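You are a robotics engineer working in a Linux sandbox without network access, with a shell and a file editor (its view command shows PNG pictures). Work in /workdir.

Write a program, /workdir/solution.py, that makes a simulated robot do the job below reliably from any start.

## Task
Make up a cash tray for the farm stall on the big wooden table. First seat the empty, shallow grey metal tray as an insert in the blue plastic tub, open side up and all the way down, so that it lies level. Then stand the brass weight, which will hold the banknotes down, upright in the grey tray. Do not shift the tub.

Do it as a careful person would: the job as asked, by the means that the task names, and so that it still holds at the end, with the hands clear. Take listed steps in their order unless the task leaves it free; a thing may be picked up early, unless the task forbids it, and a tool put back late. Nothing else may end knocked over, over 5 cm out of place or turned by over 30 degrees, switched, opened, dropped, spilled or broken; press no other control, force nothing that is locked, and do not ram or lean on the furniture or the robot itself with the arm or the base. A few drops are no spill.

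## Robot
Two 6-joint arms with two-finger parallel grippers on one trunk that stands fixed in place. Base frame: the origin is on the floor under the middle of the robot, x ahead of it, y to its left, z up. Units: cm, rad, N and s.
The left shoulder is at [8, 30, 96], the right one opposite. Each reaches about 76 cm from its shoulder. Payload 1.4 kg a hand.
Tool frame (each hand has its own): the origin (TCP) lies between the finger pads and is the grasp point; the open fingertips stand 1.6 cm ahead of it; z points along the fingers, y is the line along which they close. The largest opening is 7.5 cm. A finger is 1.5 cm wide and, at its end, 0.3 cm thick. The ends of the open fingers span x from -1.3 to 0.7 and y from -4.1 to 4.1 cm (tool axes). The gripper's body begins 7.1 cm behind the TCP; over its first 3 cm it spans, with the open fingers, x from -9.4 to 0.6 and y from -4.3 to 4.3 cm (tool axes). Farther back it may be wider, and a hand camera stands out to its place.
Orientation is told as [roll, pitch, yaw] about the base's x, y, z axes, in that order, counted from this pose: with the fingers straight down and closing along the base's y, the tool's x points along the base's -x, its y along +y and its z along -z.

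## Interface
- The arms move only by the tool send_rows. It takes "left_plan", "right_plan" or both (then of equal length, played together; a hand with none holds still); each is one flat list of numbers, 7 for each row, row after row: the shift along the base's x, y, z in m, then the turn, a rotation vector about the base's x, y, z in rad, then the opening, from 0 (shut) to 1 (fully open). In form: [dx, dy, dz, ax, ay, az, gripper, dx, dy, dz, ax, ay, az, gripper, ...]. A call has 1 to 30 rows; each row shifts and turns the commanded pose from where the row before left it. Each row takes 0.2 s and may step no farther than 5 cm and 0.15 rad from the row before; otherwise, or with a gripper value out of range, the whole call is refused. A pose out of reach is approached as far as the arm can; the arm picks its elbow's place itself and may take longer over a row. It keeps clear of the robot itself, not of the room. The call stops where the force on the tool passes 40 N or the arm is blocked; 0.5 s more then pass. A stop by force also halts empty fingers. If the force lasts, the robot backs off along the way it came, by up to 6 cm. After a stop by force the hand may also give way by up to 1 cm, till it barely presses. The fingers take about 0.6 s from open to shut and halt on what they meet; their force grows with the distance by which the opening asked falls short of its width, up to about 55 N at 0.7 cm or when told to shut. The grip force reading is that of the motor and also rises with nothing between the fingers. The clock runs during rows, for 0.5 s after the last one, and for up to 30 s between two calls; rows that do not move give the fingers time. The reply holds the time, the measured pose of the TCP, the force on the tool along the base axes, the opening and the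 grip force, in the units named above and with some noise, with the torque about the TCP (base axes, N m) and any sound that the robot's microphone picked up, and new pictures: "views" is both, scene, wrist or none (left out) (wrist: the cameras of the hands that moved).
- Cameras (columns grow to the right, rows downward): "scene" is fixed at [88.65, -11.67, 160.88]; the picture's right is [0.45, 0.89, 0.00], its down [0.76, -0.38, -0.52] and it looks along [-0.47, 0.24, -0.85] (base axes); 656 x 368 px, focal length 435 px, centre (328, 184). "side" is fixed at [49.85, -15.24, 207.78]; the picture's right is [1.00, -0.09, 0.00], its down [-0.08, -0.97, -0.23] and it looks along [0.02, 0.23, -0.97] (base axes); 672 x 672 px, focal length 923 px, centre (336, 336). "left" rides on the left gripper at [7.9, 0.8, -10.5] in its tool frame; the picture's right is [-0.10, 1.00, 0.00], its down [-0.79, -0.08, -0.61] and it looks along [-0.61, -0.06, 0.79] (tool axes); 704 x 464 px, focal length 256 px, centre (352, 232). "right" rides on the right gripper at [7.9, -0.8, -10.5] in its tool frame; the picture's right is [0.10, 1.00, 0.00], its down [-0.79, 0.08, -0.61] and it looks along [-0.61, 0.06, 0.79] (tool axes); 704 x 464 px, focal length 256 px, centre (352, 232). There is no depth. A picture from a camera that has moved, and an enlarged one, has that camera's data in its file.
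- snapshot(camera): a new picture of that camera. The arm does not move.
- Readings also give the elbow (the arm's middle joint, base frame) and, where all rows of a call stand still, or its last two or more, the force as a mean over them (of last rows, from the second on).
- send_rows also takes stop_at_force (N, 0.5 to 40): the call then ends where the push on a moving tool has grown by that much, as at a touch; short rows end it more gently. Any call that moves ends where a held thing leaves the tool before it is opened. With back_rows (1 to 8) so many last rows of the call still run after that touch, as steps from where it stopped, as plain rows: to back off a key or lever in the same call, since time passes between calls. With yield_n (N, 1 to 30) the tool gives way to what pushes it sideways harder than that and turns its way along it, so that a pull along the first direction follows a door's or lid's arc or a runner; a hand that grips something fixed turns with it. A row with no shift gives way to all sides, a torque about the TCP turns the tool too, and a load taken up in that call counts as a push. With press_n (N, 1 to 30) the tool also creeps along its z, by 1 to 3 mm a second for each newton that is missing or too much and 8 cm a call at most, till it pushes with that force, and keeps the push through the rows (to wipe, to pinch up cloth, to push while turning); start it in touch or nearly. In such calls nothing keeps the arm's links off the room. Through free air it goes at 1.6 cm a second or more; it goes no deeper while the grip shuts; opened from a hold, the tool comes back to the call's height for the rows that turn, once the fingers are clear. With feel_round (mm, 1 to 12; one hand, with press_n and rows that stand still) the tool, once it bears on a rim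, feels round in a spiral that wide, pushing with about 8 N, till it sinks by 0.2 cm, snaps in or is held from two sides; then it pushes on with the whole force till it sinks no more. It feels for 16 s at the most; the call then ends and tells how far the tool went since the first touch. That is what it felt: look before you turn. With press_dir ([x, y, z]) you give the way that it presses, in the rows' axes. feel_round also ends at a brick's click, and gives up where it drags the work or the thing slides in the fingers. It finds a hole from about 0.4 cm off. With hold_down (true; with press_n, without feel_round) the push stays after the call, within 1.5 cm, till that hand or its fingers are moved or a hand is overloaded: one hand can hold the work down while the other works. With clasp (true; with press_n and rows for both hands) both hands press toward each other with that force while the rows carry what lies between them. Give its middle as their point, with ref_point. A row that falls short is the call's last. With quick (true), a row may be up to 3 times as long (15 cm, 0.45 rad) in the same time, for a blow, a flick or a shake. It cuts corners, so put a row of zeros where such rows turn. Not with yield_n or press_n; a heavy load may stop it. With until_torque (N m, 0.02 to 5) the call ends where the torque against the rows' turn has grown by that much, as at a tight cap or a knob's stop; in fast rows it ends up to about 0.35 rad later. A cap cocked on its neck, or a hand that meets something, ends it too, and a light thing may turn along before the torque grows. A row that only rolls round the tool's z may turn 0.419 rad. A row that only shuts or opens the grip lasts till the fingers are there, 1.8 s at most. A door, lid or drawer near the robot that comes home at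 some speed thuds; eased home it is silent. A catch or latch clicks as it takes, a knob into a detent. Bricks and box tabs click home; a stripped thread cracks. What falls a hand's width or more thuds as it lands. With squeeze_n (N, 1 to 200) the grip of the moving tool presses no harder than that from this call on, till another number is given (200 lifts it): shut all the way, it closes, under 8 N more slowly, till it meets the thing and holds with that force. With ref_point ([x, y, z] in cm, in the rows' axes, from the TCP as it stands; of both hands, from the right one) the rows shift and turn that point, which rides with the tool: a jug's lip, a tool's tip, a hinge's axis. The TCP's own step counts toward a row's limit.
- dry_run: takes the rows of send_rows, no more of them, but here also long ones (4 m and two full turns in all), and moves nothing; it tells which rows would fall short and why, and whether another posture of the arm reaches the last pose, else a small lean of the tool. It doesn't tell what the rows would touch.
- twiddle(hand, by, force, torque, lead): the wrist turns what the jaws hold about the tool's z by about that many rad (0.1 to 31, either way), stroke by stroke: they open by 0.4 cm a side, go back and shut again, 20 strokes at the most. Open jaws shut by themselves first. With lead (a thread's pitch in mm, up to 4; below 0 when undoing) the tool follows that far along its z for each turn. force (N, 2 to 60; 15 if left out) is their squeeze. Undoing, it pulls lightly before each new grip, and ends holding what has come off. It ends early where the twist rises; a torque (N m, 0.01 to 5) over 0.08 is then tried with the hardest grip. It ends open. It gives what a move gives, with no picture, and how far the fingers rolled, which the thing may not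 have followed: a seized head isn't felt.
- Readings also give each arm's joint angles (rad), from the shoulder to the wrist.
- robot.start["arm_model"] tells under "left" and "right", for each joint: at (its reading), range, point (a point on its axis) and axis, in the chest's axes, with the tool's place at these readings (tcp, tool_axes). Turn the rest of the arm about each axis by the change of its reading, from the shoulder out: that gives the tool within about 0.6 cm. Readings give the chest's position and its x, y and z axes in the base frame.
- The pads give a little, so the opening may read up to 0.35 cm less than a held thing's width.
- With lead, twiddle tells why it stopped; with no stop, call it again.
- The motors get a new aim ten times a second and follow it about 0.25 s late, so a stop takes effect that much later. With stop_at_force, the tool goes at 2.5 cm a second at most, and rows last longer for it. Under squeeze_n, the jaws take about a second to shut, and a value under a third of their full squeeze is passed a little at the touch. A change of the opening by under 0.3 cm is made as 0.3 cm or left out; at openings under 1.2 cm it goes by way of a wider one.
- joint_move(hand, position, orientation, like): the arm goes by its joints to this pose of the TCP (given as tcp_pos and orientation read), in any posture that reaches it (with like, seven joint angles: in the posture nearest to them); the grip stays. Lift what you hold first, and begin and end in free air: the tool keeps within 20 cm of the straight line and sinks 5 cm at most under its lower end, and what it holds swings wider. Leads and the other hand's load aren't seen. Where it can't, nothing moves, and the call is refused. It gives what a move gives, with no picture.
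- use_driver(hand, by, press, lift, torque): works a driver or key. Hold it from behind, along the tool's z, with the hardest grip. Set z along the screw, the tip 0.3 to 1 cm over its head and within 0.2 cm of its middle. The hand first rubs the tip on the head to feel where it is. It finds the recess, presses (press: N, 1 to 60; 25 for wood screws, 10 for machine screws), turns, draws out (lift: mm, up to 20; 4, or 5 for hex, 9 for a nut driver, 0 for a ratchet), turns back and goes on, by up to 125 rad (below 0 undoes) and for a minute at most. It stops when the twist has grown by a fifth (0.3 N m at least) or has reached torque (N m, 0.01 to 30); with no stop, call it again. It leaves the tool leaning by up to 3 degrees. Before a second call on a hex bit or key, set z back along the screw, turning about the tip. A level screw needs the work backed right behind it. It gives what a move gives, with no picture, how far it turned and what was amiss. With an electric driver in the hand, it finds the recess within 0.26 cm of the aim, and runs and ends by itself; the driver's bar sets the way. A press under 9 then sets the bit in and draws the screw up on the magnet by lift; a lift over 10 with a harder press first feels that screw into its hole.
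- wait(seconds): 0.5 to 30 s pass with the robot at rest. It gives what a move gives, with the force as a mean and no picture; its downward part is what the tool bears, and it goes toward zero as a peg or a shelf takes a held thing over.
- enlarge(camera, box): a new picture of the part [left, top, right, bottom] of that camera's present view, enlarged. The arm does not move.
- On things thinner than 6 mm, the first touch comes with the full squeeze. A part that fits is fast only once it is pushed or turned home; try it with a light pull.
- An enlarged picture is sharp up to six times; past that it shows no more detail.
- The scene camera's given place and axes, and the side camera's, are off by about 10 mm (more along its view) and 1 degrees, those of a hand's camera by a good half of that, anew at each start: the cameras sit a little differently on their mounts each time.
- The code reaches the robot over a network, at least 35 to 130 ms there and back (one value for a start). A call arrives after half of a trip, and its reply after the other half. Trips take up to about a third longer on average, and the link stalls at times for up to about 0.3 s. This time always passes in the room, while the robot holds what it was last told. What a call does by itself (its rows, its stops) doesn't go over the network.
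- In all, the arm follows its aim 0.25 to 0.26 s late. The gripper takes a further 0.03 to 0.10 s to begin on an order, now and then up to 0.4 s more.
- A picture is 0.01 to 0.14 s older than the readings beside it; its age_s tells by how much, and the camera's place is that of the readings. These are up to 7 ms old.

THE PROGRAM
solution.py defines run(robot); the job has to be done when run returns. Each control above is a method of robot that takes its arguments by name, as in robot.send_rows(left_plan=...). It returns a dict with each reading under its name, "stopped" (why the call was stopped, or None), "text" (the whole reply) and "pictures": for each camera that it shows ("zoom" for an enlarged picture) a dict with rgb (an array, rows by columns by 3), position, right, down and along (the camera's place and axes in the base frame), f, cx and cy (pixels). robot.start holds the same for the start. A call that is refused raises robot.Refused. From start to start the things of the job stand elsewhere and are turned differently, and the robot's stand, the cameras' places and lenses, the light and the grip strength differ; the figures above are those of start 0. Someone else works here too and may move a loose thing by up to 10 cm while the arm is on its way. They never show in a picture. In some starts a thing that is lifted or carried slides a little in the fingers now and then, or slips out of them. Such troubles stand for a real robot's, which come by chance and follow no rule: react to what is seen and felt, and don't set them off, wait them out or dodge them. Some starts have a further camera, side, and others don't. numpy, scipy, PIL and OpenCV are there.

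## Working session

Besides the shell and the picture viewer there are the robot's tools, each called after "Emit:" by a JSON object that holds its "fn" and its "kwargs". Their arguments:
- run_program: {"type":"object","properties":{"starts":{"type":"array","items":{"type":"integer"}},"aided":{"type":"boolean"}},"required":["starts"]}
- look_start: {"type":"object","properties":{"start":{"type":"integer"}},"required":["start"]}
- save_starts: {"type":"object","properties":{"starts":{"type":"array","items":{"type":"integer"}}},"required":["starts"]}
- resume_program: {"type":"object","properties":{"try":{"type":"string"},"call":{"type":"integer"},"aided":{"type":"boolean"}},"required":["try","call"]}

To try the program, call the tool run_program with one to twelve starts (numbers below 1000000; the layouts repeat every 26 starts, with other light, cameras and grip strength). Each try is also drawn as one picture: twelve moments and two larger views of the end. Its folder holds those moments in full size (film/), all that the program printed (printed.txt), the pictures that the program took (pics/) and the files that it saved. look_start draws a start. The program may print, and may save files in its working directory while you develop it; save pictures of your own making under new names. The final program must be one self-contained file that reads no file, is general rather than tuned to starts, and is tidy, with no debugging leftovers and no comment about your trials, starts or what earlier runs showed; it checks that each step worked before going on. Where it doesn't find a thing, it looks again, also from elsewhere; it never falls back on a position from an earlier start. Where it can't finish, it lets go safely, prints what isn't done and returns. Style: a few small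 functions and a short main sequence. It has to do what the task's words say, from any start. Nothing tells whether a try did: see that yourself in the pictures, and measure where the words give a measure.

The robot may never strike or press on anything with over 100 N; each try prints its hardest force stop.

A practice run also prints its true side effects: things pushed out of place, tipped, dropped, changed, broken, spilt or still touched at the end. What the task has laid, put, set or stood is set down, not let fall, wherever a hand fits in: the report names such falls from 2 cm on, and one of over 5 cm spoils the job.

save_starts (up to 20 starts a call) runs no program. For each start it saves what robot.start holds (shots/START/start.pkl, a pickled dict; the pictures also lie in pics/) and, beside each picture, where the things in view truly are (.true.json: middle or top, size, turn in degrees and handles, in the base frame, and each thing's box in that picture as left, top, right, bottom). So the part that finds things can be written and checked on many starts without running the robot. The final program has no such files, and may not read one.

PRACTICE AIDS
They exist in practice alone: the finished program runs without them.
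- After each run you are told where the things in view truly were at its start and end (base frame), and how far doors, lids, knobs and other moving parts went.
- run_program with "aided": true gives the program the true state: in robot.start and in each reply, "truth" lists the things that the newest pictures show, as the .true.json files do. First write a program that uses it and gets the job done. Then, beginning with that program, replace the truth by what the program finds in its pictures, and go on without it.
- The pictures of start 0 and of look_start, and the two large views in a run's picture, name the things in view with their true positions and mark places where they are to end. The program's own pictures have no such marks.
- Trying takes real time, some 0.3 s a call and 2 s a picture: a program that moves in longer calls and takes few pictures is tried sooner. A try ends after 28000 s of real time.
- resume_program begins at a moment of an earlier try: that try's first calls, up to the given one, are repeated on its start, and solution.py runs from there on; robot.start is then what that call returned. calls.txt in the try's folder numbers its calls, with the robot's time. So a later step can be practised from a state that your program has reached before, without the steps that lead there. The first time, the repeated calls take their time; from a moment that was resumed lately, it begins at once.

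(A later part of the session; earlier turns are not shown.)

```bash
cd /workdir && sed -n 740,1105p solution.py
```

```text
        points = apply(np.linalg.inv(thing.pose), GRID) * [1, 1, 0] + (9 if thing.name in FLOOR else 1) * UP
        return depth_inside(thing.name, points) > -margin

    def calibrate(self):
        """Make the fixed cameras agree with each other and with things that stand on a level table."""
        things = list(self.things.values())
        views = [view for thing in things for view in self.fixed_views(thing.pose[:3, 3] + 2 * UP)]
        for camera in self.cameras.values():
            camera.sigma = FIXED_CAMERA
        for thing in things:
            thing.sigma = RESTING * [5, 5, 1, 1, 1, 1]
        refine(views, things, 16)
        for belief in things + list(self.cameras.values()):
            belief.sigma = RESTING if belief.name else FIRM
        self.tub_home = self.things["tub"].pose

    def look(self, arm, name):
        """Correct a thing, its neighbours and the hand from new pictures, and check that none is far from its place."""
        thing = self.things[name]
        expected = arm.pose @ thing.grasp if arm.held else thing.pose
        views = self.fixed_views(expected[:3, 3] + UP) + [self.hand_view(arm)]
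        if arm.held:
            thing.pose = arm.pose @ thing.grasp
        before = {t: t.pose for t in self.things.values() if np.linalg.norm(gap(t.pose, thing.pose)[:2]) < 28}
        hand = views[-1].carrier
        thing.parent = hand if arm.held else None
        support = refine(views, list(before), 20)
        for other, pose in before.items():
            sure, points = sureness(support, other, views)
            if other is arm.held:
                shift = gap(np.linalg.inv(hand.pose) @ other.pose, other.grasp)[:3]
            else:
                shift = gap(other.pose, pose)[:2]
            if points > 25 and sure < (0.42 if other is thing else 0.32) or np.linalg.norm(shift) > 1.5:
                other.pose = pose
                if other is arm.held:
                    raise Trouble(f"the {name} is not seen in the fingers")
                if other is thing or other.name in FLOOR and np.linalg.norm(gap(pose, thing.pose)[:2]) < 8:
                    raise Moved(f"the {other.name} is not where it was")
        arm.learn(hand.pose)
        if arm.held:
            thing.grasp, thing.sigma = np.linalg.inv(arm.pose) @ thing.pose, HELD[name]

    def free_spots(self, name):
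        """Poses on bare table, clear of its edge and of the other things, where a thing can be put down."""
        covered = [self.covered(thing, 1.5) for thing in self.things.values() if thing.name != name]
        taken = np.any([self.bare == 0] + covered, axis=0)
        front = min(apply(thing.pose, thing.parts[0])[:, 0].min() for thing in self.things.values()) + 3
        spots, handy = [], (abs(GRID[..., 1]) < 40) & (GRID[..., 0] > front) & (GRID[..., 0] < 66)
        yaws, margin = ([0.0], 3.0) if name == "weight" else (np.arange(0, 180, 20) * DEG, 1.0)
        for yaw in yaws:
            free = handy & (cv2.filter2D(taken.astype(np.float32), -1, footprint(name, yaw, margin)) < 0.5)
            spots += [frame(point, turn(yaw * UP)) for point in GRID[::4, ::6][free[::4, ::6]]]
        return spots

    def in_place(self, name):
        """Whether a thing stands level on the floor of the one that it goes in."""
        holder = self.things[GOES_IN[name]]
        pose = np.linalg.inv(holder.pose) @ self.things[name].pose
        inside = depth_inside(holder.name, apply(pose, ring(*SHAPES[name][0][1]))).min() > -0.3
        return inside and abs(pose[2, 3] - FLOOR[holder.name]) < 0.45 and pose[2, 2] > np.cos(4 * DEG)


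# ---------------------------------------------------------------- planning

# Grasps are tool poses in a thing's frame. Each may be used in several ways, as the thing's symmetry allows.
Grasps = namedtuple("Grasps", "tools ways costs")
Plan = namedtuple("Plan", "arm take rest")


def ways_to_use(name, tool):
    """The weight may face anywhere. The tray may face either way, and be left tipped up about the pinched wall."""
    if name != "tray":
        return [(frame(axes=turn(yaw * UP)), 0) for yaw in np.arange(0, 360, 12 if name == "weight" else 360) * DEG]
    pivot = tool[:3, 3]
    hinge = np.cross(UP, tool[:3, 1]) * np.sign(pivot @ tool[:3, 1])
    return [(frame(axes=turn(end * UP)) @ frame(pivot, turn(hinge * tip * DEG)) @ frame(-pivot), (tip / 7) ** 2)
            for end in (0, np.pi) for tip in (0, 5, 10, 15)]


def make_grasps(name, choices):
    uses = [ways_to_use(name, tool) for tool, _ in choices]
    return Grasps(np.array([tool for tool, _ in choices]), np.array([[way for way, _ in use] for use in uses]),
                  np.array([[cost + extra for _, extra in use] for use, (_, cost) in zip(uses, choices)]))


def wall_pinches(facing, half, alongs, tips, flare=0.0):
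    """Grasps, with their costs, of a wall that stands `half` from the middle; `tips` is the fingertips' height."""
    for along, side, lean in itertools.product(alongs, (1, -1), np.arange(0, 51, 5) * DEG):
        yaw, height = (facing - side * 90) * DEG, tips + 1.6 * np.cos(lean) + 0.6 * np.sin(lean)
        place = half * turn(facing * DEG * UP)[:, 0] + along * tool_axes(yaw, 0)[:, 0] + height * UP
        yield frame(place, tool_axes(yaw, lean, -side * flare)), 1.2 * lean ** 2 + 0.12 * along ** 2


GRASPS = {
    "tub": make_grasps("tub", [
        pinch for facing, half in ((0, 9.75), (90, 6.75), (180, 9.75), (270, 6.75))
        for pinch in wall_pinches(facing, half, (0, 2.5), 3.2, 12 * DEG)]),
    "tray": make_grasps("tray", [*wall_pinches(0, 7.35, (0, 2.5), 0.5), *wall_pinches(90, 5.35, (0, 2.5, 4.5), 0.5)]),
    "weight": make_grasps("weight", [
        (frame(height * UP, tool_axes(0, lean)), 0.8 * (lean - 20 * DEG) ** 2 + height - 2.4)
        for height, leans in ((2.4, (15, 51)), (3.0, (15, 56)), (5.4, (55, 66)))
        for lean in np.arange(*leans, 5) * DEG]),
    "lying weight": make_grasps("weight", [
        (frame((2.1 - end * near) * UP, tool_axes(0, lean + end * 90 * DEG)) @ frame(-short * UP),
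         lean ** 2 + 2 * short + 2 * near)
        for near, short, leans in ((0, 0, (-32, 51, 8)), (0, 0.7, (-32, 51, 8)), (1, 0.7, (34, 55, 5)))
        for end in (1, -1) for lean in np.arange(*leans) * DEG]),
}


def opening_at(world, name, pose, taking=False):
    """The fingers open less inside the tub and for a lying weight."""
    if over(world.things["tub"], pose) or lying(pose):
        return JAWS[name].narrow if taking else JAWS[name].parting
    return JAWS[name].wide


def effort(world, arm, name, grasps, pose, taking):
    """For each grasp, the least cost of taking or leaving a thing at this pose, and the way to do so."""
    tools, opening = pose @ grasps.ways @ grasps.tools[:, None], opening_at(world, name, pose, taking)
    foot = world.things[name].foot(pose)
    low, high = (arm.margin(arm.as_read(raised(tools, height))) for height in (0, CARRY - foot))
    margin = np.minimum(low, high)
    if taking:  # the thing is level, and may be drawn in a little as it rises
        fit = (low > 0.4) & (high > -1.2) & (grasps.ways[..., 2, 2] > np.cos(DEG))
    else:
        fit = margin > 0.4
    tips = apply(tools, box((-0.8, 0.6), (-opening / 2, opening / 2), [1.6]))[..., 2].min(-1)
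    fit &= tips > foot + (0.2 if taking else -0.3)
    cost = np.where(fit, grasps.costs + 0.3 * np.maximum(3.5 - margin, 0) ** 2 - 0.02 * np.minimum(margin, 10), np.inf)
    skin = hand_skin(opening)
    points = apply(tools[fit], skin)
    room = [distance_to(thing, points).min(1) for thing in world.things.values() if thing.name != name]
    room = np.min(room + [(points[..., 2] - TABLE - 0.3)[:, skin[:, 2] < -3].min(1)], axis=0)
    cost[fit] += np.where(room > 0.15, 0.25 / np.maximum(room, 0.15) ** 2, np.inf)
    for snag, point in itertools.product(arm.snags, (CAMERA[None], np.zeros((1, 3)))):
        cost += 2 * (np.linalg.norm((apply(tools, point) - apply(snag, point))[..., 0, :2], axis=-1) < 3.5)
    return cost.min(1), grasps.ways[np.arange(len(cost)), cost.argmin(1)]


def goals(world, name):
    """Where in its holder a thing may be let go, with a cost for being off the middle or off the floor."""
    holder = world.things[GOES_IN[name]]
    if name == "tray":
        places = [(x, 0, z, 4 * z ** 2) for x in (-0.7, 0.7) for z in (0, 1, 1.7)]
    else:
        places = [(x, y, 0, 0.05 * x * x + 0.2 * y * y) for x in (-3, -1.5, 0, 1.5, 3) for y in (-1.2, 0, 1.2)]
    return [(holder.pose @ frame([x, y, z + FLOOR[holder.name]]), cost) for x, y, z, cost in places]


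def finishing(world, name, grasps, ends):
    """For each arm and grasp, the least cost of leaving a thing at one of these ends."""
    return {arm: np.min([effort(world, arm, name, grasps, end, False)[0] + cost for end, cost in ends], axis=0)
            for arm in world.arms}


def stopovers(world, name, grasps, spots, finish):
    """The spots where a thing may be grasped anew, with the cost of going on from there."""
    for spot in spots:
        cost = min((effort(world, arm, name, grasps, spot, True)[0] + finish[arm]).min() for arm in world.arms)
        if cost < np.inf:
            yield spot, cost + 2.5


def stage(world, name):
    """The grasps, ends and stopover spots for a thing. A lying weight is first to be left so that it tips upright."""
    grasps, ends, spots = GRASPS[name], goals(world, name), world.free_spots(name)
    if not lying(world.things[name].pose):
        return grasps, ends, spots
    spots = spots[::len(spots) // 40 + 1]
    upright = stopovers(world, name, grasps, spots, finishing(world, name, grasps, ends))
    ends = [(pose, cost) for spot, cost in upright for pose in tipped(spot, 25 * DEG)]
    if not ends:
        raise Trouble("there is no room to stand the weight up")
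    return GRASPS["lying weight"], ends, [pose for spot in spots for pose in tipped(spot, 90 * DEG)]


def cheapest(options, name):
    cost, plan = min(options, key=itemgetter(0))
    if cost == np.inf:
        raise Trouble(f"no grasp brings the {name} to its place")
    return plan


def plan_move(world, name):
    """The best next move for a thing, held or not: straight to its end, or else to a stopover."""
    thing, (all_grasps, ends, spots) = world.things[name], stage(world, name)
    if world.busy:
        grasps = make_grasps(name, [(np.linalg.inv(thing.grasp), 0)])
        takes = {world.busy: (np.zeros(1), np.eye(4)[None])}
    else:
        grasps = all_grasps
        takes = {arm: effort(world, arm, name, grasps, thing.pose, True) for arm in world.arms}

    def options(targets):
        for (arm, (taking, takes_by)), (target, cost) in itertools.product(takes.items(), targets):
            leaving, leaves_by = effort(world, arm, name, grasps, target, False)
            i = (taking + leaving).argmin()
            rest = np.linalg.inv(world.things[GOES_IN[name]].pose) @ target @ leaves_by[i]
            yield taking[i] + leaving[i] + cost, Plan(arm, takes_by[i] @ grasps.tools[i], rest)

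    found, finish = list(options(ends)), finishing(world, name, all_grasps, ends)
    if min(cost for cost, _ in found) > min(costs.min() for costs in finish.values()) + 4:
        found += options(stopovers(world, name, all_grasps, spots, finish))
    return cheapest(found, name)


def plan_slide(world, home):
    """The best grasp for sliding the tub to this pose."""
    grasps, options = GRASPS["tub"], []
    for arm in world.arms:
        costs = sum(effort(world, arm, "tub", grasps, pose, True)[0] for pose in (world.things["tub"].pose, home))
        options.append((costs.min(), Plan(arm, grasps.tools[costs.argmin()], home)))
    return cheapest(options, "tub")


# ---------------------------------------------------------------- the job

def seize(world, name, plan):
    """Come down on a thing in stages and grip it."""
    arm, thing = plan.arm, world.things[name]
    for other in world.arms:
        if other is not arm:
            other.park()
    arm.opening = opening_at(world, name, thing.pose, taking=True)
    arm.travel(raised(thing.pose @ plan.take, HOVER[name][0]))
    for height in HOVER[name][1:] + (0, 0):
        world.look(arm, name)
        arm.move(raised(thing.pose @ plan.take, height))
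    if np.linalg.norm(gap(arm.pose, thing.pose @ plan.take)[:3]) > 0.9:
        raise Trouble(f"the fingers did not get down to the {name}")
    arm.grip(0)
    if not JAWS[name].least < arm.width < JAWS[name].most:
        raise Trouble(f"the fingers missed the {name}")


def pick(world, name, plan):
    """Grip a thing, lift it level, and check that it is still held as it was taken."""
    seize(world, name, plan)
    arm, thing, start = plan.arm, world.things[name], plan.arm.pose
    arm.held, arm.origin = thing, thing.pose
    thing.sigma, thing.grasp = TAKEN[name], np.linalg.inv(start) @ thing.pose
    arm.move(raised(start, 1.0), rounds=6)
    arm.move(raised(start, 3.5))
    world.look(arm, name)
    arm.carry(thing.lifted(arm.origin))
    world.look(arm, name)
    if np.linalg.norm(gap(np.linalg.inv(thing.grasp), plan.take)[:3]) > 1.25:
        raise Slipped(f"the {name} has slid in the fingers")


def in_line(thing, pose, slack):
    """Whether every part of a thing is close to where it would be at this pose."""
    miss = apply(thing.pose, thing.parts[0]) - apply(pose, thing.parts[0])
    return np.linalg.norm(miss[:, :2], axis=1).max() < 0.35 + slack and abs(miss[:, 2]).max() < 0.5 + slack


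def put(world, name, plan):
    """Bring the held thing in line over its place, lower it in stages and let go."""
    arm, thing, holder = plan.arm, world.things[name], world.things[GOES_IN[name]]
    foot = thing.foot(holder.pose @ plan.rest)
    for height in np.maximum(np.array([CARRY, TABLE + 6.1, TABLE + 3.5, TABLE + 1.7]) - foot, 0.3):
        for _ in range(4):
            arm.carry(raised(holder.pose @ plan.rest, height), pace=2.0 if height > 6 else 1.0)
            world.look(arm, name)
            if in_line(thing, raised(holder.pose @ plan.rest, height), slack=0.1 * height):
                break
        else:
            raise Trouble(f"the {name} does not come in line with its place")
    rest = holder.pose @ plan.rest
    floor = world.floor(name, rest)
    arm.set_down(rest, opening_at(world, name, rest), supported=foot < floor + 0.5)
    thing.pose, thing.sigma = rest if lying(rest) else standing(rest, floor), LOOSE
    world.look(arm, name)
    world.level(name)


def put_back(world):
    arm = world.busy
    if arm:
        if np.linalg.norm(gap(arm.pose @ arm.held.grasp, arm.origin)[:2]) > 2.5:
            arm.carry_back()
        arm.set_down(arm.origin, opening_at(world, arm.held.name, arm.origin))


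def recover(world, name, mishap):
    """Get back to a known state. A held thing is put back, unless only its holder has moved."""
    print(f"{mishap}; looking again")
    if not isinstance(mishap, (Moved, Slipped)):
        for arm in world.arms:
            arm.snags.append(arm.pose)
    if world.busy and isinstance(mishap, Moved):
        world.busy.carry_back()
    else:
        put_back(world)
    before = world.things["tub"].pose
    world.take_stock()
    if isinstance(mishap, Moved) and np.linalg.norm(gap(world.things["tub"].pose, before)[:2]) > 1.5:
        world.tub_home = world.things["tub"].pose  # it stays where someone else has put it
    if not world.busy:
        world.examine(name)


def bring(world, name):
    """Get a thing into its holder, in as many moves and attempts as it takes."""
    mishap, owed = None, 0  # a thing that falls into its place is owed some attempts to set it down properly
    for _ in range(16):
        try:
            if mishap:
                recover(world, name, mishap)
            if not world.busy:
                if world.in_place(name) and owed <= 0:
                    return
                pick(world, name, plan_move(world, name))
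            put(world, name, plan_move(world, name))
            mishap, owed = None, 0
        except Trouble as trouble:
            mishap, owed = trouble, 3 if isinstance(trouble, Slipped) else owed - 1
    raise Trouble(f"the {name} could not be set in the {GOES_IN[name]} ({mishap})")


def restore_tub(world):
    """If the tub has been knocked aside, pinch its wall and slide it back."""
    homes = [world.tub_home @ frame(axes=turn(end * UP)) for end in (0, np.pi)]
    for _ in range(3):
        tub = world.things["tub"]
        home = max(homes, key=lambda pose: pose[:3, 0] @ tub.pose[:3, 0])
        if in_line(tub, home, slack=0.8):
            return
        try:
            plan = plan_slide(world, home)
            seize(world, "tub", plan)
            plan.arm.move(home @ np.linalg.inv(tub.pose) @ plan.arm.pose, pace=0.5, rounds=4)
        except Trouble as trouble:
            print(f"{trouble}; looking again")
        world.take_stock()
    print("the tub was knocked aside and may not be quite back in its place")


def clear_hands(world):
    for _ in range(3):
        try:
            put_back(world)
            for arm in world.arms:
                arm.park()
            return
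        except (Trouble, world.robot.Refused) as trouble:
            print(f"while clearing the hands: {trouble}")


def run(robot):
    world, to_do = World(robot), dict(GOES_IN)
    try:
        world.take_stock()
        world.calibrate()
        for arm in world.arms:
            world.acquaint(arm)
        for name in GOES_IN:
            bring(world, name)
            restore_tub(world)
            bring(world, name)  # in case sliding the tub has upset it
            print(f"the {name} is in the {to_do.pop(name)}")
    except (Trouble, robot.Refused) as trouble:
        print(f"{trouble}; not done:", ", ".join(f"the {name} in the {holder}" for name, holder in to_do.items()))
    clear_hands(world)
```

```bash
cd /workdir && sed -n 1,192p solution.py; ls dev
```

```text
"""Seat the grey tray in the blue tub, then stand the brass weight in the tray.

The things are found by colour and placed exactly by fitting their outlines to edges in the pictures.
The same fit tells where a hand truly is, and what it holds, so each approach is corrected as it goes.
Lengths are in cm, and poses are 4 x 4 matrices in the base frame.
"""
import itertools
from collections import namedtuple
from operator import itemgetter

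import cv2
import numpy as np
from scipy.spatial.transform import Rotation

DEG = np.pi / 180
UP = np.array([0.0, 0.0, 1.0])
TABLE = 80.0
TUB_RIM = TABLE + 5.5
CARRY = TUB_RIM + 2.5  # height of a carried thing's foot

# A shape is made of convex parts, each a stack of rounded rectangles: (height, half length, half width, corner radius).
SHAPES = {
    "tub": [[(0.0, 8.3, 5.3, 1.5), (0.4, 8.9, 5.9, 2.1), (5.5, 10.0, 7.0, 2.6)]],
    "tray": [[(0.0, 7.0, 5.0, 0.5), (0.45, 7.3, 5.3, 0.8), (1.85, 7.5, 5.5, 1.2), (2.0, 7.4, 5.4, 1.1)]],
    "weight": [[(0.0, 2.15, 2.15, 2.15), (3.65, 2.15, 2.15, 2.15), (4.3, 0.8, 0.8, 0.8)],
               [(4.9, 0.8, 0.8, 0.8), (5.2, 1.2, 1.2, 1.2), (5.95, 1.05, 1.05, 1.05)]],
}
WALL = 0.25
RIM = {"tub": WALL, "tray": 0.12}  # how far inside its outer edge the near rim shows
FLOOR = {"tub": 0.4, "tray": 0.35}
ORDER = list(SHAPES)
GOES_IN = {"tray": "tub", "weight": "tray"}
# Ranges of log(red / green) and log(green / blue), counted from those of the table's wood.
HUES = {
    "tub": [(-9.0, -0.29), (-9.0, -0.22)],
    "tray": [(-0.28, -0.06), (-0.5, -0.11)],
    "weight": [(-0.1, 0.27), (0.17, 9.0)],
}

# Cuts through a finger, in the tool frame: (z, least x, greatest x, thickness).
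FINGER = [(1.6, -0.8, 0.6, 0.18), (-0.7, -2.6, 0.6, 0.45), (-3.7, -5.0, 0.6, 1.6), (-6.6, -9.4, 0.6, 2.7)]
CAMERA = np.array([8.5, 0.0, -11.5])
FULLY_OPEN = 7.5
# Finger openings on the table, for taking from the tub and for letting go there, and the range read while holding.
Jaws = namedtuple("Jaws", "wide narrow parting least most")
JAWS = {
    "tub": Jaws(3.2, 3.2, 3.2, 0.1, 0.9),
    "tray": Jaws(3.2, 1.6, 0.9, 0.1, 0.7),
    "weight": Jaws(FULLY_OPEN, 5.8, 5.8, 1.2, 4.8),
}
# Heights over the grasp from which the descending hand looks.
HOVER = {"tub": (6.0, 3.5), "tray": (6.0, 2.3), "weight": (7.5, 4.5)}

# How far a pose may stray from where it is expected: x, y, z and the turns about them.
FIRM = np.repeat([1e-3, 1e-5], 3)
RESTING = np.array([0.5, 0.5, 1e-3, 1e-5, 1e-5, 2.5 * DEG])
LOOSE = np.repeat([0.6, 4 * DEG], 3)
TAKEN = {"tray": np.repeat([0.4, 3 * DEG], 3), "weight": np.repeat([0.4, 0.4 * DEG], 3)}
HELD = {"tray": np.array([0.1, 0.04, 0.1, 0.6 * DEG, 2 * DEG, 0.6 * DEG]), "weight": TAKEN["weight"]}
FIXED_CAMERA = np.repeat([1.2, 0.9 * DEG], 3)
HAND_CAMERA = np.array([0.8, 0.8, 2.5, 0.6 * DEG, 0.6 * DEG, 0.6 * DEG])  # in its own axes: most along its view
HAND_UNSEEN = np.repeat([1.2, 4 * DEG], 3)
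HAND_SEEN = np.repeat([0.7, 2.5 * DEG], 3)
LEAST_SHAKE = np.repeat([0.9, 2 * DEG], 3)


class Trouble(Exception):
    """A step did not work out."""


class Moved(Trouble):
    """A thing is no longer where it stood."""


class Slipped(Trouble):
    """A thing has slid in the fingers, or out of them."""


# ---------------------------------------------------------------- geometry

def frame(position=(0, 0, 0), axes=np.eye(3)):
    pose = np.eye(4)
    pose[:3, :3], pose[:3, 3] = axes, position
    return pose


def turn(rotvec):
    return Rotation.from_rotvec(rotvec).as_matrix()


def tool_axes(yaw, lean, tilt=0.0):
    """Fingers down, leant forward in their own plane, tilted across it, and turned about the vertical."""
    return Rotation.from_euler("ZXY", [yaw, tilt, -lean]).as_matrix() * [-1, 1, -1]


def apply(pose, points):
    return points @ pose[..., :3, :3].swapaxes(-1, -2) + pose[..., None, :3, 3]


def nudged(pose, step):
    return frame(pose[:3, 3] + step[:3], turn(step[3:]) @ pose[:3, :3])


def gap(pose, origin):
    """The shift and the turn that lead from the origin to the pose."""
    return np.r_[pose[:3, 3] - origin[:3, 3], Rotation.from_matrix(pose[:3, :3] @ origin[:3, :3].T).as_rotvec()]


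def raised(pose, height):
    return frame(height * UP) @ pose


def lying(pose):
    return pose[2, 2] < 0.5


def standing(pose, height):
    """The pose made level, at this height."""
    return frame([*pose[:2, 3], height], turn(np.arctan2(pose[1, 0], pose[0, 0]) * UP))


def tipped(pose, angle):
    """The poses of a weight that would stand at this one, tipped by the angle toward each of twelve sides."""
    middle = (2.5 * np.cos(angle) + 2.15 * np.sin(angle)) * UP
    return [pose @ frame(middle, turn(yaw * UP) @ turn([0, angle, 0])) @ frame(-2.5 * UP)
            for yaw in np.arange(0, 360, 30) * DEG]


def ring(z, a, b, r):
    angle = (np.arange(4)[:, None] * 90 + np.linspace(0, 90, 7)) * DEG
    x = np.array([[1], [-1], [-1], [1]]) * (a - r) + r * np.cos(angle)
    y = np.array([[1], [1], [-1], [-1]]) * (b - r) + r * np.sin(angle)
    return np.c_[x.ravel(), y.ravel(), np.full(x.size, z)]


def box(xs, ys, zs):
    return np.array(list(itertools.product(xs, ys, zs)), float)


def ball(centre, radius):
    return centre + radius * np.r_[np.eye(3), -np.eye(3), box(*[(-0.6, 0.6)] * 3)]


def spread(corners, spacing=0.5):
    """Evenly spaced points on a closed line, and the line's direction at each."""
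    corners = np.r_[corners, corners[:1]]
    run = np.r_[0, np.cumsum(np.linalg.norm(np.diff(corners, axis=0), axis=1))]
    places = np.arange(0, run[-1], spacing) + np.array([[-0.1], [0], [0.1]])
    before, points, after = np.stack([np.interp(places % run[-1], run, c) for c in corners.T], -1)
    return points, after - before


def depth_inside(name, points, rounding=1.0):
    """How far points, given in a shape's frame, lie inside the outer face of its side wall."""
    heights, *sizes = (np.array(SHAPES[name][0]) * [1, 1, 1, rounding]).T
    a, b, r = (np.interp(points[..., 2], heights, size) for size in sizes)
    dx, dy = np.abs(points[..., 0]) - a + r, np.abs(points[..., 1]) - b + r
    return r - np.hypot(np.maximum(dx, 0), np.maximum(dy, 0)) - np.minimum(np.maximum(dx, dy), 0)


def over(holder, pose):
    """Whether a pose lies within a holder's rim, seen from above."""
    return depth_inside(holder.name, apply(np.linalg.inv(holder.pose), pose[:3, 3] + 6 * UP))[0] > 0


def distance_to(thing, points):
    """The distance of points from a thing's walls, whose corners count as square on the outside."""
    points = apply(np.linalg.inv(thing.pose), points)
    depth = depth_inside(thing.name, points)
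    beside = np.maximum(depth - WALL, -depth_inside(thing.name, points, 0)) if thing.name in FLOOR else -depth
    return np.hypot(np.maximum(beside, 0), np.maximum(points[..., 2] - SHAPES[thing.name][-1][-1][0], 0))


def finger_parts(opening):
    return [np.vstack([box((x0, x1), side * (opening / 2 + np.array([0, thick])), [z]) for z, x0, x1, thick in cuts])
            for side in (1, -1) for cuts in zip(FINGER, FINGER[1:])]


def hand_parts(opening):
    return finger_parts(opening) + [box((-9.5, 0.9), (-4.6, 4.6), (-6.6, -9.0))]


def hand_skin(opening):
    """Points on the edges of the fingers, the gripper's body and the camera, in the tool frame."""
    z, back, front, thick = np.transpose([FINGER[0], FINGER[-1]])
    y = opening / 2 + thick
    finger = spread(np.r_[np.c_[front, y, z], np.c_[back, y, z][::-1]])[0]
    body = spread(np.array([(0.9, 4.6, -6.6), (0.9, -4.6, -6.6), (-9.5, -4.6, -6.6), (-9.5, 4.6, -6.6)]), 1.5)[0]
    return np.r_[finger, finger * [1, -1, 1], body, box(range(8), [0], [-11.2]), ball(CAMERA, 2.1)]


# ---------------------------------------------------------------- seeing
calls.py
carve.pkl
carve.py
carve2.py
carve3.py
chain.py
chroma.py
core.py
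core_011.py
core_012.py
core_014.py
core_015.py
core_017.py
core_019.py
core_024.py
core_026.py
data.py
debug.py
err.py
events.py
exp1.py
exp2.py
exp_aided.py
extra.py
fing.py
fing2.py
fingpics.pkl
jerr.py
kin.py
merr.py
mk.sh
mont.py
mounts.pkl
noside.py
out.sh
reach.py
reach2.py
rep.py
resume.py
shape.pkl
shape.py
shape2.py
showlog.py
slips.py
sum.sh
t.py
t104.py
t31.py
tdet.py
texam.py
tfar.py
tfing.py
tfing2.py
tfing3.py
tforce.py
tips.py
tlie.py
tlook.py
tmap.py
tplan.py
trand.py
tspare.py
tsure.py
vis.py
```

```bash
cd /workdir && sed -n 428,742p solution.py
```

```text
# ---------------------------------------------------------------- arms

def rows_for(step, pace):
    """How many rows a shift and turn take at this many cm a row."""
    return int((np.linalg.norm(step.reshape(2, 3), axis=1) / [pace, 0.035 * pace]).max()) + 1


class Arm:
    """One arm. It tracks its commanded pose (aim), its read pose, and how the true pose differs from that."""

    def __init__(self, robot, name):
        self.robot, self.name = robot, name
        self.base = np.add(robot.start["chest position"], robot.start["arm_model"][name]["point"][0]) * [1, 1, 0]
        self.base[2] = robot.start["chest position"][2]
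        self.side = np.sign(self.base[1])
        self.note(robot.start)
        self.aim, self.opening, self.held = self.read, FULLY_OPEN, None
        self.shift, self.twist, self.seen_at, self.origin = np.eye(4), np.eye(4), None, None
        self.mount = self.given_mount = np.linalg.inv(self.read) @ camera_pose(robot.start["pictures"][name])
        self.snags = []  # where the hand was when a move went wrong

    def note(self, reply):
        axes = Rotation.from_euler("xyz", reply[self.name + "_orientation"]).as_matrix() @ tool_axes(0, 0)
        self.read = frame(reply[self.name + "_tcp_pos"], axes)
        self.width, self.elbow = reply[self.name + "_opening"], np.array(reply[self.name + "_elbow"])

    @property
    def pose(self):
        return self.shift @ self.read @ self.twist

    @property
    def sigma(self):
        """The farther the hand has gone since it was placed by sight, the less sure its pose is."""
        if self.seen_at is None:
            return HAND_UNSEEN
        distance, angle = np.linalg.norm(gap(self.read, self.seen_at).reshape(2, 3), axis=1)
        return HAND_SEEN * min(0.3 + distance / 30 + angle / 1.5, 1)

    def as_read(self, pose):
        return np.linalg.inv(self.shift) @ pose @ self.twist.T

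    def learn(self, true_pose):
        self.shift = frame(true_pose[:3, 3] - self.read[:3, 3])
        self.twist, self.seen_at = frame(axes=self.read[:3, :3].T @ true_pose[:3, :3]), self.read

    def parts(self):
        """Convex parts that cover the hand and the forearm, in the base frame."""
        wrist, out, pitch = self.wrist(self.pose)
        link = frame(self.base + wrist, tool_axes(np.arctan2(out[1], out[0]), pitch))
        motor = apply(link, box((-9.5, 3), (-3.5, 3.5), (-4, 3.5)))
        joint = apply(link, box((-3, 4), (-3.5, 3.5), (-11, 0)))
        neck = np.r_[ball(np.array([-4.4, 0, -9]), 3.3), ball(np.array([-4.4, 0, -16]), 3.3)]
        camera = np.r_[ball(CAMERA, 2.1), ball(np.array([-1, 0, -12]), 1)]
        parts = [apply(self.pose, part) for part in hand_parts(self.width) + [neck, camera]]
        return parts + [motor, np.r_[joint, ball(self.elbow, 5)]]

    def wrist(self, poses):
        """For these tool poses: the wrist's place from the base, the level direction of that, and the wrist's pitch."""
        place = apply(poses, np.array([[-4.4, 0, -16.65]]))[..., 0, :] - self.base
        out = place * [1, 1, 0] / np.linalg.norm(place[..., :2], axis=-1, keepdims=True)
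        return place, out, np.arctan2((poses[..., :3, 2] * out).sum(-1), -poses[..., 2, 2])

    def margin(self, poses):
        """By about how many cm read poses lie inside the arm's reach and the range of its wrist."""
        upper, fore, x = 26.4, 25.2, poses[..., :3, 0]
        wrist, out, pitch = self.wrist(poses)
        r, h = (wrist * out).sum(-1) - 2 - 7.4 * np.sin(pitch), wrist[..., 2] + 7.4 * np.cos(pitch)
        span = np.hypot(r, h)
        slope = np.arctan2(r, h) + np.arccos(np.clip((fore ** 2 + span ** 2 - upper ** 2) / (2 * fore * span), -1, 1))
        ahead = out * np.cos(pitch)[..., None] + UP * np.sin(pitch)[..., None]
        roll = np.arccos(np.clip(-(x * ahead).sum(-1), -1, 1))
        return np.minimum.reduce([upper + fore - span, 20 * (slope + pitch - 1.365), 20 * (2.06 - roll)])

    def polar(self, pose):
        """A pose as bearing, radius and height from the arm's base, yaw from that bearing, lean and tilt."""
        x, y, z = pose[:3, 3] - self.base
        bearing = np.arctan2(y, x)
        yaw, tilt, pitch = Rotation.from_matrix(turn(-bearing * UP) @ pose[:3, :3] * [-1, 1, -1]).as_euler("ZXY")
        return np.array([bearing, np.hypot(x, y), z, yaw, -pitch, tilt])

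    def from_polar(self, bearing, radius, z, yaw, lean, tilt):
        """The inverse of polar, drawn in toward the base or leant forward as far as reach demands."""
        for give in np.arange(0, 15, 0.25):
            for r, leant in ((radius - give, lean), (radius, lean + 3 * DEG * give)):
                pose = frame(self.base + turn(bearing * UP) @ [r, 0, z], tool_axes(bearing + yaw, leant, tilt))
                if self.margin(pose) > 0.2:
                    return pose
        raise Trouble(f"the {self.name} arm cannot reach the pose")

    def send(self, aims):
        for first in range(0, len(aims), 30):
            rows = []
            for aim in aims[first:first + 30]:
                step, self.aim = gap(aim, self.aim), aim
                rows += [*step[:3] / 100, *step[3:], self.opening / FULLY_OPEN]
            reply = self.robot.send_rows(**{self.name + "_plan": [float(value) for value in rows]})
            self.note(reply)
            if reply["stopped"]:
                self.aim = self.read
            if self.held and (self.width < JAWS[self.held.name].least or "left the tool" in (reply["stopped"] or "")):
                name, self.held = self.held.name, None
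                raise Slipped(f"the {name} slipped out of the fingers")
            if reply["stopped"]:
                raise Trouble(reply["stopped"])

    def glide(self, aim, pace):
        """Lead the aim round the arm's base to a new one, by about `pace` cm a row."""
        aims = [self.aim]
        for values in np.linspace(self.polar(self.aim), self.polar(aim), rows_for(gap(aim, self.aim), pace) + 1)[1:]:
            step = gap(self.from_polar(*values), aims[-1])
            count = rows_for(step, 1.2 * pace)
            aims += [nudged(aims[-1], step * (row + 1) / count) for row in range(count)]
        self.send(aims[1:])

    def move(self, pose, pace=1.0, rounds=3):
        """Bring the true tool pose here. The aim keeps its lead over the reading, which makes up for sag."""
        goal = self.as_read(pose)
        for _ in range(rounds):
            if (np.linalg.norm(gap(goal, self.read).reshape(2, 3), axis=1) < [0.18, 0.8 * DEG]).all():
                break
            swing = turn((self.polar(goal)[0] - self.polar(self.read)[0]) * UP)
            lead = gap(self.aim, self.read).reshape(2, 3) @ swing.T
            most = np.array([[3.5, 3.5, 7.5], [0.2] * 3] if self.opening == 0 else [[1.0, 1.0, 1.5], [0.04] * 3])
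            self.glide(nudged(goal, np.clip(lead, np.maximum(-most, [-9, -9, -1.2]), most).ravel()), pace)

    def grip(self, opening):
        self.opening = opening
        self.send([self.aim] * 2)

    def carry(self, pose, pace=1.0):
        """Bring the held thing here."""
        self.move(pose @ np.linalg.inv(self.held.grasp), pace)

    def set_down(self, pose, opening, supported=True):
        """Lower the held thing to the pose, let what supports it there take it over, and let go."""
        self.carry(raised(pose, 0.15), pace=0.6)
        if supported:
            self.glide(raised(self.read, -0.5), pace=0.7)
        self.release(opening)

    def release(self, opening):
        self.held, start = None, self.pose
        self.grip(opening)
        self.move(raised(start, 1.5), rounds=2)
        self.move(raised(start, 7.5), rounds=1)

    def carry_back(self):
        """Bring the held thing over the spot that it was taken from."""
        for pose in (self.pose @ self.held.grasp, self.origin):
            self.carry(self.held.lifted(pose), pace=1.5)

    def travel(self, pose):
        """Move the empty hand to a pose by way of a height that clears the things."""
        for stop in (self.pose, pose):
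            if stop[2, 3] < TABLE + 11:
                self.move(raised(stop, TABLE + 11 - stop[2, 3]), 3.5 if stop is pose else 1.5, rounds=1)
        self.move(pose, 3.5, rounds=2)

    def park(self):
        if self.opening == 0:
            self.release(min(self.width + 2.0, FULLY_OPEN))
        pose = frame([24, 47 * self.side, 100], tool_axes(0.6 * self.side, 20 * DEG))
        if np.linalg.norm(gap(pose, self.pose)[:3]) > 3:
            self.travel(pose)
        if np.linalg.norm(gap(self.aim, self.read)[:3]) > 1.3:  # a free, empty hand rests near its aim
            self.aim = self.read


# ---------------------------------------------------------------- the table and what is on it

class World:
    """The cameras, the arms, and what is known of the things."""

    def __init__(self, robot):
        self.robot, self.things, self.bare = robot, {}, None
        self.tub_home = None  # where the tub is to stay
        self.arms = [Arm(robot, "left"), Arm(robot, "right")]
        self.cameras = {name: Belief(camera_pose(picture), FIRM) for name, picture in robot.start["pictures"].items()
                        if name in ("scene", "side")}

    @property
    def busy(self):
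        """The arm that holds something, if any."""
        return next((arm for arm in self.arms if arm.held), None)

    def fixed_views(self, around=None):
        """New views of the fixed cameras: whole, or enlarged around a point."""
        views = []
        for name, camera in self.cameras.items():
            if around is None:
                view = View(self.robot.snapshot(camera=name)["pictures"][name], camera)
            else:
                whole = View(self.robot.start["pictures"][name], camera)
                pixels = whole.project(ball(around, 15))[0]
                corners = np.clip([pixels.min(0), pixels.max(0)], 0, whole.free.shape[::-1]).astype(int)
                if (corners[1] - corners[0]).min() < 40:
                    continue
                view = View(self.robot.enlarge(camera=name, box=corners.ravel().tolist())["pictures"]["zoom"], camera)
            view.blank([part for arm in self.arms for part in arm.parts()], 0.8)
            views.append(view)
        return views

    def hand_picture(self, arm):
        picture = self.robot.snapshot(camera=arm.name)["pictures"][arm.name]
        arm.read = camera_pose(picture) @ np.linalg.inv(arm.given_mount)
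        return picture

    def hand_view(self, arm):
        view = View(self.hand_picture(arm), Belief(arm.pose, arm.sigma), arm.mount)
        view.blank([apply(arm.pose, part) for part in hand_parts(arm.width)], 0.3)
        return view

    def survey(self, arm, y):
        """Hold the open hand over the table; place its camera by the fingers, and the hand by the known things."""
        arm.opening = FULLY_OPEN
        arm.travel(frame([47, y, TABLE + 16], tool_axes(np.arctan2(y - arm.base[1], 41), 15 * DEG)))
        view = View(self.hand_picture(arm), Belief(np.eye(4), HAND_CAMERA))
        view.free[300:] = 0
        fingers = Belief(np.linalg.inv(arm.given_mount), FIRM, parts=finger_parts(arm.width))
        if sureness(refine([view], [fingers], 40), fingers, [view])[0] > 0.65:
            arm.mount = arm.given_mount @ view.carrier.pose
        view, things = self.hand_view(arm), [Belief(thing.pose, FIRM, name) for name, thing in self.things.items()]
        support = refine([view], things, 40)
        if any(sureness(support, thing, [view])[0] > 0.6 for thing in things if thing.name != "weight"):
            arm.learn(view.carrier.pose)
        return view

    def acquaint(self, arm):
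        """Survey with an arm that has not done so yet."""
        for y in (24, 12, 34):
            if arm.mount is arm.given_mount or arm.seen_at is None:
                self.survey(arm, y * arm.side)
        arm.park()

    def detect(self, name, views):
        """Search the views for a thing that stands on the table."""
        found = []
        for view in views:
            still = Belief(view.carrier.pose, FIRM)
            view.carrier, carrier = still, view.carrier
            for pose, likeness in guesses(view, name):
                thing = Belief(pose, np.array([1, 1, 0.7, DEG, DEG, 5 * DEG]), name)
                sure = sureness(refine([view], [thing], 4), thing, [view])[0]
                if sure > 0.38:
                    found.append((sure + likeness, thing.pose))
            view.carrier = carrier
        if found:
            self.things[name] = Belief(max(found, key=itemgetter(0))[1], LOOSE, name)
            self.level(name)
        return bool(found)

    def holders(self, name):
        """The things that this one may be in."""
        return [self.things[other] for other in ORDER[:ORDER.index(name)] if other in self.things]

    def floor(self, name, pose):
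        """The height of what a thing at this pose would rest on."""
        floors = [holder.pose[2, 3] + FLOOR[holder.name] for holder in self.holders(name) if over(holder, pose)]
        return max(floors, default=TABLE)

    def level(self, name):
        """Take a thing that stands about level, or a lying weight, to rest on the floor under it."""
        thing = self.things[name]
        height, axis = self.floor(name, thing.pose), thing.pose[:3, 2]
        if axis[2] > np.cos(5 * DEG) and thing.pose[2, 3] < height + 3:
            thing.pose, thing.sigma = standing(thing.pose, height), RESTING
        elif name == "weight" and lying(thing.pose):
            axes = turn(np.arctan2(axis[1], axis[0]) * UP) @ turn([0, 90 * DEG, 0])
            thing.pose, thing.sigma = frame([*thing.pose[:2, 3], height + 2.15], axes), RESTING

    def examine(self, name):
        """Tell from enlarged views whether a thing stands, leans or lies."""
        thing, holders = self.things[name], self.holders(name)
        views, found = self.fixed_views(thing.pose[:3, 3] + UP), []
        for pose in [thing.pose] + postures(name, thing.pose, [view.camera[:3, 3] for view in views]):
            trial = Belief(pose, np.array([1, 1, 0.7, *[DEG if name == "weight" else 5 * DEG] * 2, 8 * DEG]), name)
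            sure = sureness(refine(views, [trial], 3, holders), trial, views)[0]
            found.append((sure + 0.05 * (pose is thing.pose), trial.pose))
        thing.pose, thing.sigma = max(found, key=itemgetter(0))[1], LOOSE
        self.level(name)

    def find(self, name, views):
        """Look for a thing in the fixed cameras' views, then with the free hands from several places."""
        known, self.things = self.things, {key: thing for key, thing in self.things.items() if key != name}
        if self.detect(name, views):
            return
        for y, arm in itertools.product((24, 6, 42), [arm for arm in self.arms if not arm.held]):
            views = [self.survey(arm, y * arm.side)]
            arm.park()
            if self.detect(name, views + self.fixed_views()):
                return
        self.things = known
        raise Trouble(f"the {name} is not to be seen")

    def take_stock(self):
        """With the free hands out of the way, find all that is not held, and where the table is bare."""
        for arm in self.arms:
            if not arm.held:
                arm.park()
        views = self.fixed_views()
        for name in SHAPES:
            if not (self.busy and self.busy.held.name == name):
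                self.find(name, views)
        if not self.busy:
            wooden = [(abs(view.top_view(0)) < [0.1, 0.14, 0.5]).all(2) for view in views]
            covered = [self.covered(thing, 2.5) for thing in self.things.values()]
            self.bare = cv2.medianBlur(np.any(wooden + covered, axis=0).astype(np.uint8), 5)

    @staticmethod
    def covered(thing, margin):
        """The cells of GRID within the margin of a thing."""
        points = apply(np.linalg.inv(thing.pose), GRID) * [1, 1, 0] + (9 if thing.name in FLOOR else 1) * UP
        return depth_inside(thing.name, points) > -margin
```

```bash
cd /workdir && for f in mk.sh debug.py tplan.py trand.py showlog.py out.sh sum.sh; do echo "=== $f"; cat dev/$f; done; ls shots | tr '\n' ' '
```

```text
=== mk.sh
cd /workdir; cat dev/core.py dev/debug.py > solution.py; python3 -m py_compile solution.py
=== debug.py


# ================================================================ practice wrapper
import pickle, time, copy, traceback
_F=open('out.txt','w')
def OUT(*a): print(*a,file=_F,flush=True)
_NAMES={'tray':('nut catch tray',1.0,90),'weight':('500 gram weight',2.95,0),'tub':('blue tray',0.4,0)}
_LOG=[]; _LOOKS=[]; _TRUE={}; _CLOCK=[0]
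def _pack(r):
    r=dict(r)
    if r.get('pictures'): r['pictures']={k:dict(p,rgb=cv2.imencode('.png',np.ascontiguousarray(p['rgb']))[1]) for k,p in r['pictures'].items()}
    return r
class _Rec:
    def __init__(s,robot): s.robot=robot; s.start=robot.start; s.Refused=robot.Refused; s.note(s.start)
    def note(s,r):
        for t in r.get('truth') or []: _TRUE[t['name']]=t
        if 'clock' in r: _CLOCK[0]=r['clock']
    def __getattr__(s,k):
        def f(**kw):
            r=getattr(s.robot,k)(**kw); _LOG.append((k,kw,_pack(r))); s.note(r)
            if r.get('stopped'): OUT('   STOPPED',r['stopped'])
            return r
        return f
def _v(x,n=2): return '['+' '.join(f'{v:.{n}f}' for v in x)+']'
def _g(a,b):
    g=gap(a,b); return _v(g[:3])+_v(g[3:]/DEG,1)
def _th(t):
    s=f'{t.name} {_v(t.pose[:3,3])} yaw {np.degrees(np.arctan2(t.pose[1,0],t.pose[0,0])):.1f} tilt {np.degrees(np.arccos(min(1,t.pose[2,2]))):.1f}'
    k,h,dy=_NAMES[t.name]
    if k in _TRUE:
        T=_TRUE[k]; c=np.array(T.get('centre',T.get('top')))
        s+=f" | err {_v(t.pose[:3,3]+h*t.pose[:3,2]-c)} yaw {(np.degrees(np.arctan2(t.pose[1,0],t.pose[0,0]))-T['yaw']-dy+90)%180-90:.1f} T tilt {T.get('tilt')}"
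    return s
def _state(w):
    return dict(things={n:dict(pose=t.pose,sigma=t.sigma,grasp=t.grasp) for n,t in w.things.items()},cams={n:c.pose for n,c in w.cameras.items()},
        arms=[{k:(v.name if k=='held' and v else v) for k,v in a.__dict__.items() if k!='robot'} for a in w.arms])
_last={}
_refine=refine
def refine(views,things,*a):
    s=_refine(views,things,*a); _last.update(views=views,things=things,support=s,poses={t:t.pose for t in things}); return s
def _overlay(name):
    ims=[]
    pics=[p for k,kw,r in _LOG[-8:] for p in (r.get('pictures') or {}).values()][-len(_last['views']):]
    for v,p in zip(_last['views'],pics):
        im=cv2.imdecode(p['rgb'],1).copy()
        if im.shape[:2]!=v.free.shape: continue
        im[v.free==0]=im[v.free==0]//3*2
        for t in _last['things']:
            keep=t.pose; t.pose=_last['poses'][t]; pts=outline(v,t,_last['things'])[0]
            if len(pts):
                for q in v.project(apply(t.pose,pts))[0]: cv2.circle(im,(int(q[0]*4),int(q[1]*4)),5,(255,0,255) if t.name!='tub' else (255,255,0),-1,cv2.LINE_AA,2)
            t.pose=keep
        ims.append(cv2.resize(im,(im.shape[1]*464//im.shape[0],464),interpolation=cv2.INTER_AREA))
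    if ims: cv2.imwrite(name,np.hstack(ims)[...,::-1],[cv2.IMWRITE_JPEG_QUALITY,88])
def _sure():
    return ' '.join(f"{t.name}:"+'/'.join(f"{sureness(_last['support'],t,[v])[0]:.2f}" for v in _last['views'])+f"={sureness(_last['support'],t,_last['views'])[0]:.2f}" for t in _last['things'])
_look=World.look
def _look2(w,arm,name,*a,**k):
    n=len(_LOOKS); _LOOKS.append((len(_LOG),_state(w),arm.name,name,a,k)); before=arm.pose; t0=time.process_time()
    try: return _look(w,arm,name,*a,**k)
    finally:
        OUT(f' LOOK {n} call {len(_LOG)} t={_CLOCK[0]} cpu {time.process_time()-t0:.1f} {arm.name} {_sure()} hand+{_g(arm.pose,before)} w={arm.width}')
        for t in _last['things']:
            if t.name==name or t.name==GOES_IN.get(name): OUT('     ',_th(t))
        if arm.held: OUT('      grasp',_g(np.linalg.inv(arm.held.grasp),_last.get('take',np.eye(4))))
        _overlay(f'look{n:02d}.jpg')
World.look=_look2
_survey=World.survey
def _survey2(w,arm,y):
    r=_survey(w,arm,y); OUT(f' SURVEY {arm.name} {y} mount {_g(arm.mount,arm.given_mount)} hand {_g(arm.pose,arm.read)} {_sure()}'); _overlay(f'survey_{arm.name}_{len(_LOG)}.jpg'); return r
World.survey=_survey2
_find=World.find
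def _find2(w,name,v):
    _find(w,name,v); OUT('FIND call',len(_LOG),_th(w.things[name]))
World.find=_find2
_exa=World.examine
def _exa2(w,name):
    t0=time.process_time(); _exa(w,name); t=w.things[name]; OUT('EXAMINE call',len(_LOG),_th(t),'axis',_v(t.pose[:3,2]),f'cpu {time.process_time()-t0:.1f}')
World.examine=_exa2
_cal=World.calibrate
def _cal2(w):
    _cal(w); OUT('CAL',_sure())
    for t in w.things.values(): OUT('     ',_th(t))
World.calibrate=_cal2
_move=Arm.move
def _move2(a,pose,*x,**k):
    n=len(_LOG); _move(a,pose,*x,**k)
    OUT(f'   move {a.name} z={pose[2,3]:.1f} calls {len(_LOG)-n} err {_g(a.pose,pose)} lead {_g(a.aim,a.read)} m {a.margin(a.aim):.1f}')
Arm.move=_move2
_grip=Arm.grip
def _grip2(a,o,*x):
    p=a.pose; _grip(a,o,*x); OUT(f'   grip {o} -> {a.width} drift {_g(a.pose,p)} at z={a.pose[2,3]:.2f}')
Arm.grip=_grip2
_plan=plan_move
def plan_move(w,name):
    t0=time.process_time(); p=_plan(w,name); _last['take']=p.take if not w.busy else _last.get('take')
    a=p.arm; d=lambda T:f"r={a.polar(T)[1]:.1f} yaw,lean,tilt={_v(a.polar(T)[3:]/DEG,0)} m={a.margin(a.as_read(T)):.1f}"
    rest=w.things[GOES_IN[name]].pose@p.rest
    OUT(f'PLAN {name} call {len(_LOG)} {a.name} tcp {_v(p.take[:3,3],1)} {d(w.things[name].pose@p.take)} -> rest {_v(p.rest[:3,3],1)} tip {np.degrees(np.arccos(min(1,p.rest[2,2]))):.0f} cpu {time.process_time()-t0:.1f}'+(' '+d(rest@p.take) if w.busy else ''))
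    return p
_ps=plan_slide
def plan_slide(w,home):
    p=_ps(w,home); T=w.things['tub'].pose@p.take; a=p.arm
    OUT(f"PLAN tub call {len(_LOG)} {a.name} by {_g(home,w.things['tub'].pose)} tcp {_v(p.take[:3,3],1)} r={a.polar(T)[1]:.1f} yaw,lean,tilt={_v(a.polar(T)[3:]/DEG,0)} m={a.margin(a.as_read(T)):.1f}"); return p
_print=print
def print(*a,**k):
    _print(*a,**k)
    if 'file' not in k: OUT('PRINT',*a)
_run=run
def run(robot):
    try: _run(_Rec(robot))
    except Exception: OUT(traceback.format_exc()); raise
    finally:
        OUT('END clock',_CLOCK[0],'calls',len(_LOG)); pickle.dump((_pack(robot.start),_LOG,_LOOKS),open('log.pkl','wb'))
=== tplan.py
from data import *
def desc(w,name,plan):
    t=w.things[name]; tool=t.pose@plan.take; p=plan.arm.polar(tool)
    return f"{plan.arm.name} r={p[1]:.1f} yaw={np.degrees(p[3]):.0f} lean={np.degrees(p[4]):.0f} m={plan.arm.margin(tool):.1f}"
def room(w,name,tool):
    t=w.things[name]
    return min(distance_to(o,apply(tool,hand_skin(opening_at(w,name,t.pose)))).min() for o in w.things.values() if o is not t)
def sim(w,name):
    out=[]
    for hop in range(4):
        t0=time.time()
        try: plan=plan_move(w,name)
        except Trouble as e: out.append('FAIL'); break
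        t=w.things[name]; arm=plan.arm; d=desc(w,name,plan); r0=room(w,name,t.pose@plan.take)
        t.grasp=np.linalg.inv(plan.take); arm.held=t; t1=time.time()
        try: p2=plan_move(w,name)
        except Trouble as e: out.append('FAIL2'); arm.held=None; break
        arm.held=None
        t.pose=w.things[GOES_IN[name]].pose@p2.rest; d2=desc(w,name,plan)
        r1=room(w,name,t.pose@plan.take)
        t.pose=frame(t.pose[:3,3],turn(np.arctan2(t.pose[1,0],t.pose[0,0])*UP)); w.level(name)
        out.append(f"{d} room={r0:.1f} -> {d2} room={r1:.1f} at {t.pose[:2,3].round()} tcp {plan.take[:3,3].round(1)} ({t1-t0:.1f}s,{time.time()-t1:.1f}s)")
        if w.in_place(name): break
    else: out.append('FAIL3')
    return out
core.Arm.park=lambda s:None
def world(s):
    r=Fake(s); w=World(r); w.take_stock(); w.calibrate(); return r,w
if __name__=='__main__':
  for s in range(13):
    r,w=world(s)
    print(s,{n:(gap(t.pose,r.truth[n])[:2].round(1).tolist()) for n,t in w.things.items()})
    for name in('tray','weight'):
        for l in sim(w,name): print('   ',name,l)
=== trand.py
from tplan import *
rng=np.random.default_rng(int(sys.argv[1])); mode=sys.argv[2]; N=int(sys.argv[3])
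def fits(w,n):
    t=w.things[n]; c=w.covered(t,0.0)
    if (w.bare[c]==0).mean()>0.03: return False
    return not any((c&w.covered(o,0.8)).any() for o in w.things.values() if o is not t)
yawof=lambda T:np.arctan2(T[1,0],T[0,0])
for s in range(int(sys.argv[1])%2,13,2):
    r,w=world(s); P={n:t.pose for n,t in w.things.items()}
    edge=GRID[:,0,0][(w.bare[:,110:180].mean(1)>0.8).argmax()]
    print('layout',s,'edge',edge,flush=True)
    for k in range(N):
        for _ in range(2000):
            for n in P: w.things[n].pose=P[n]
            if mode=='move':
                for n in('tray','weight'):
                    a=rng.uniform(0,7); d=rng.uniform(4,10)
                    w.things[n].pose=frame(P[n][:3,3]+[d*np.cos(a),d*np.sin(a),0],turn((yawof(P[n])+rng.uniform(-.3,.3))*UP))
            else:
                y=rng.uniform(-14,14)
                w.things['tub'].pose=frame([rng.uniform(54,65),y,80],turn(rng.uniform(0,7)*UP))
                w.things['tray'].pose=frame([rng.uniform(50,68),y+rng.uniform(18,34),80],turn(rng.uniform(0,7)*UP))
                w.things['weight'].pose=frame([rng.uniform(47,66),y-rng.uniform(15,35),80])
            if all(fits(w,n) for n in P): break
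        else: continue
        d={n:(t.pose[:2,3].round().tolist(),round(yawof(t.pose)/DEG)%180) for n,t in w.things.items()}
        a=sim(w,'tray'); b=sim(w,'weight') if 'FAIL' not in a[-1] else ['-']
        bad='FAIL' in a[-1]+b[-1]
        print('BAD' if bad else 'ok',len(a),len(b),d if bad else '',(a,b) if bad else '',flush=True)
=== showlog.py
import sys,pickle; sys.path.insert(0,'dev')
from mont import mont
L=pickle.load(open(sys.argv[1]+'/log.pkl','rb'))
tags=sys.argv[3:]
D={t:list(r['pictures'].values())[0]['rgb'] for t,(a,r) in L}
mont([D[t] for t in tags],'m.png',int(sys.argv[2]),600)
=== out.sh
sed -e "s/'nut catch tray', //; s/'500 gram weight', /W/; s/'plastic tub', /T/" $1/out.txt | grep -E "$2" | cut -c1-130
=== sum.sh
for d in "$@"; do echo "== $d"; grep -E "PLAN|PRINT|grip|Trace|Error|END" $d/out.txt | cut -c1-150; done
0 1 10 11 12 2 26 27 28 29 3 30 31 32 33 34 35 36 37 38 4 5 52 53 54 55 56 6 63 64 7 8 9 
```

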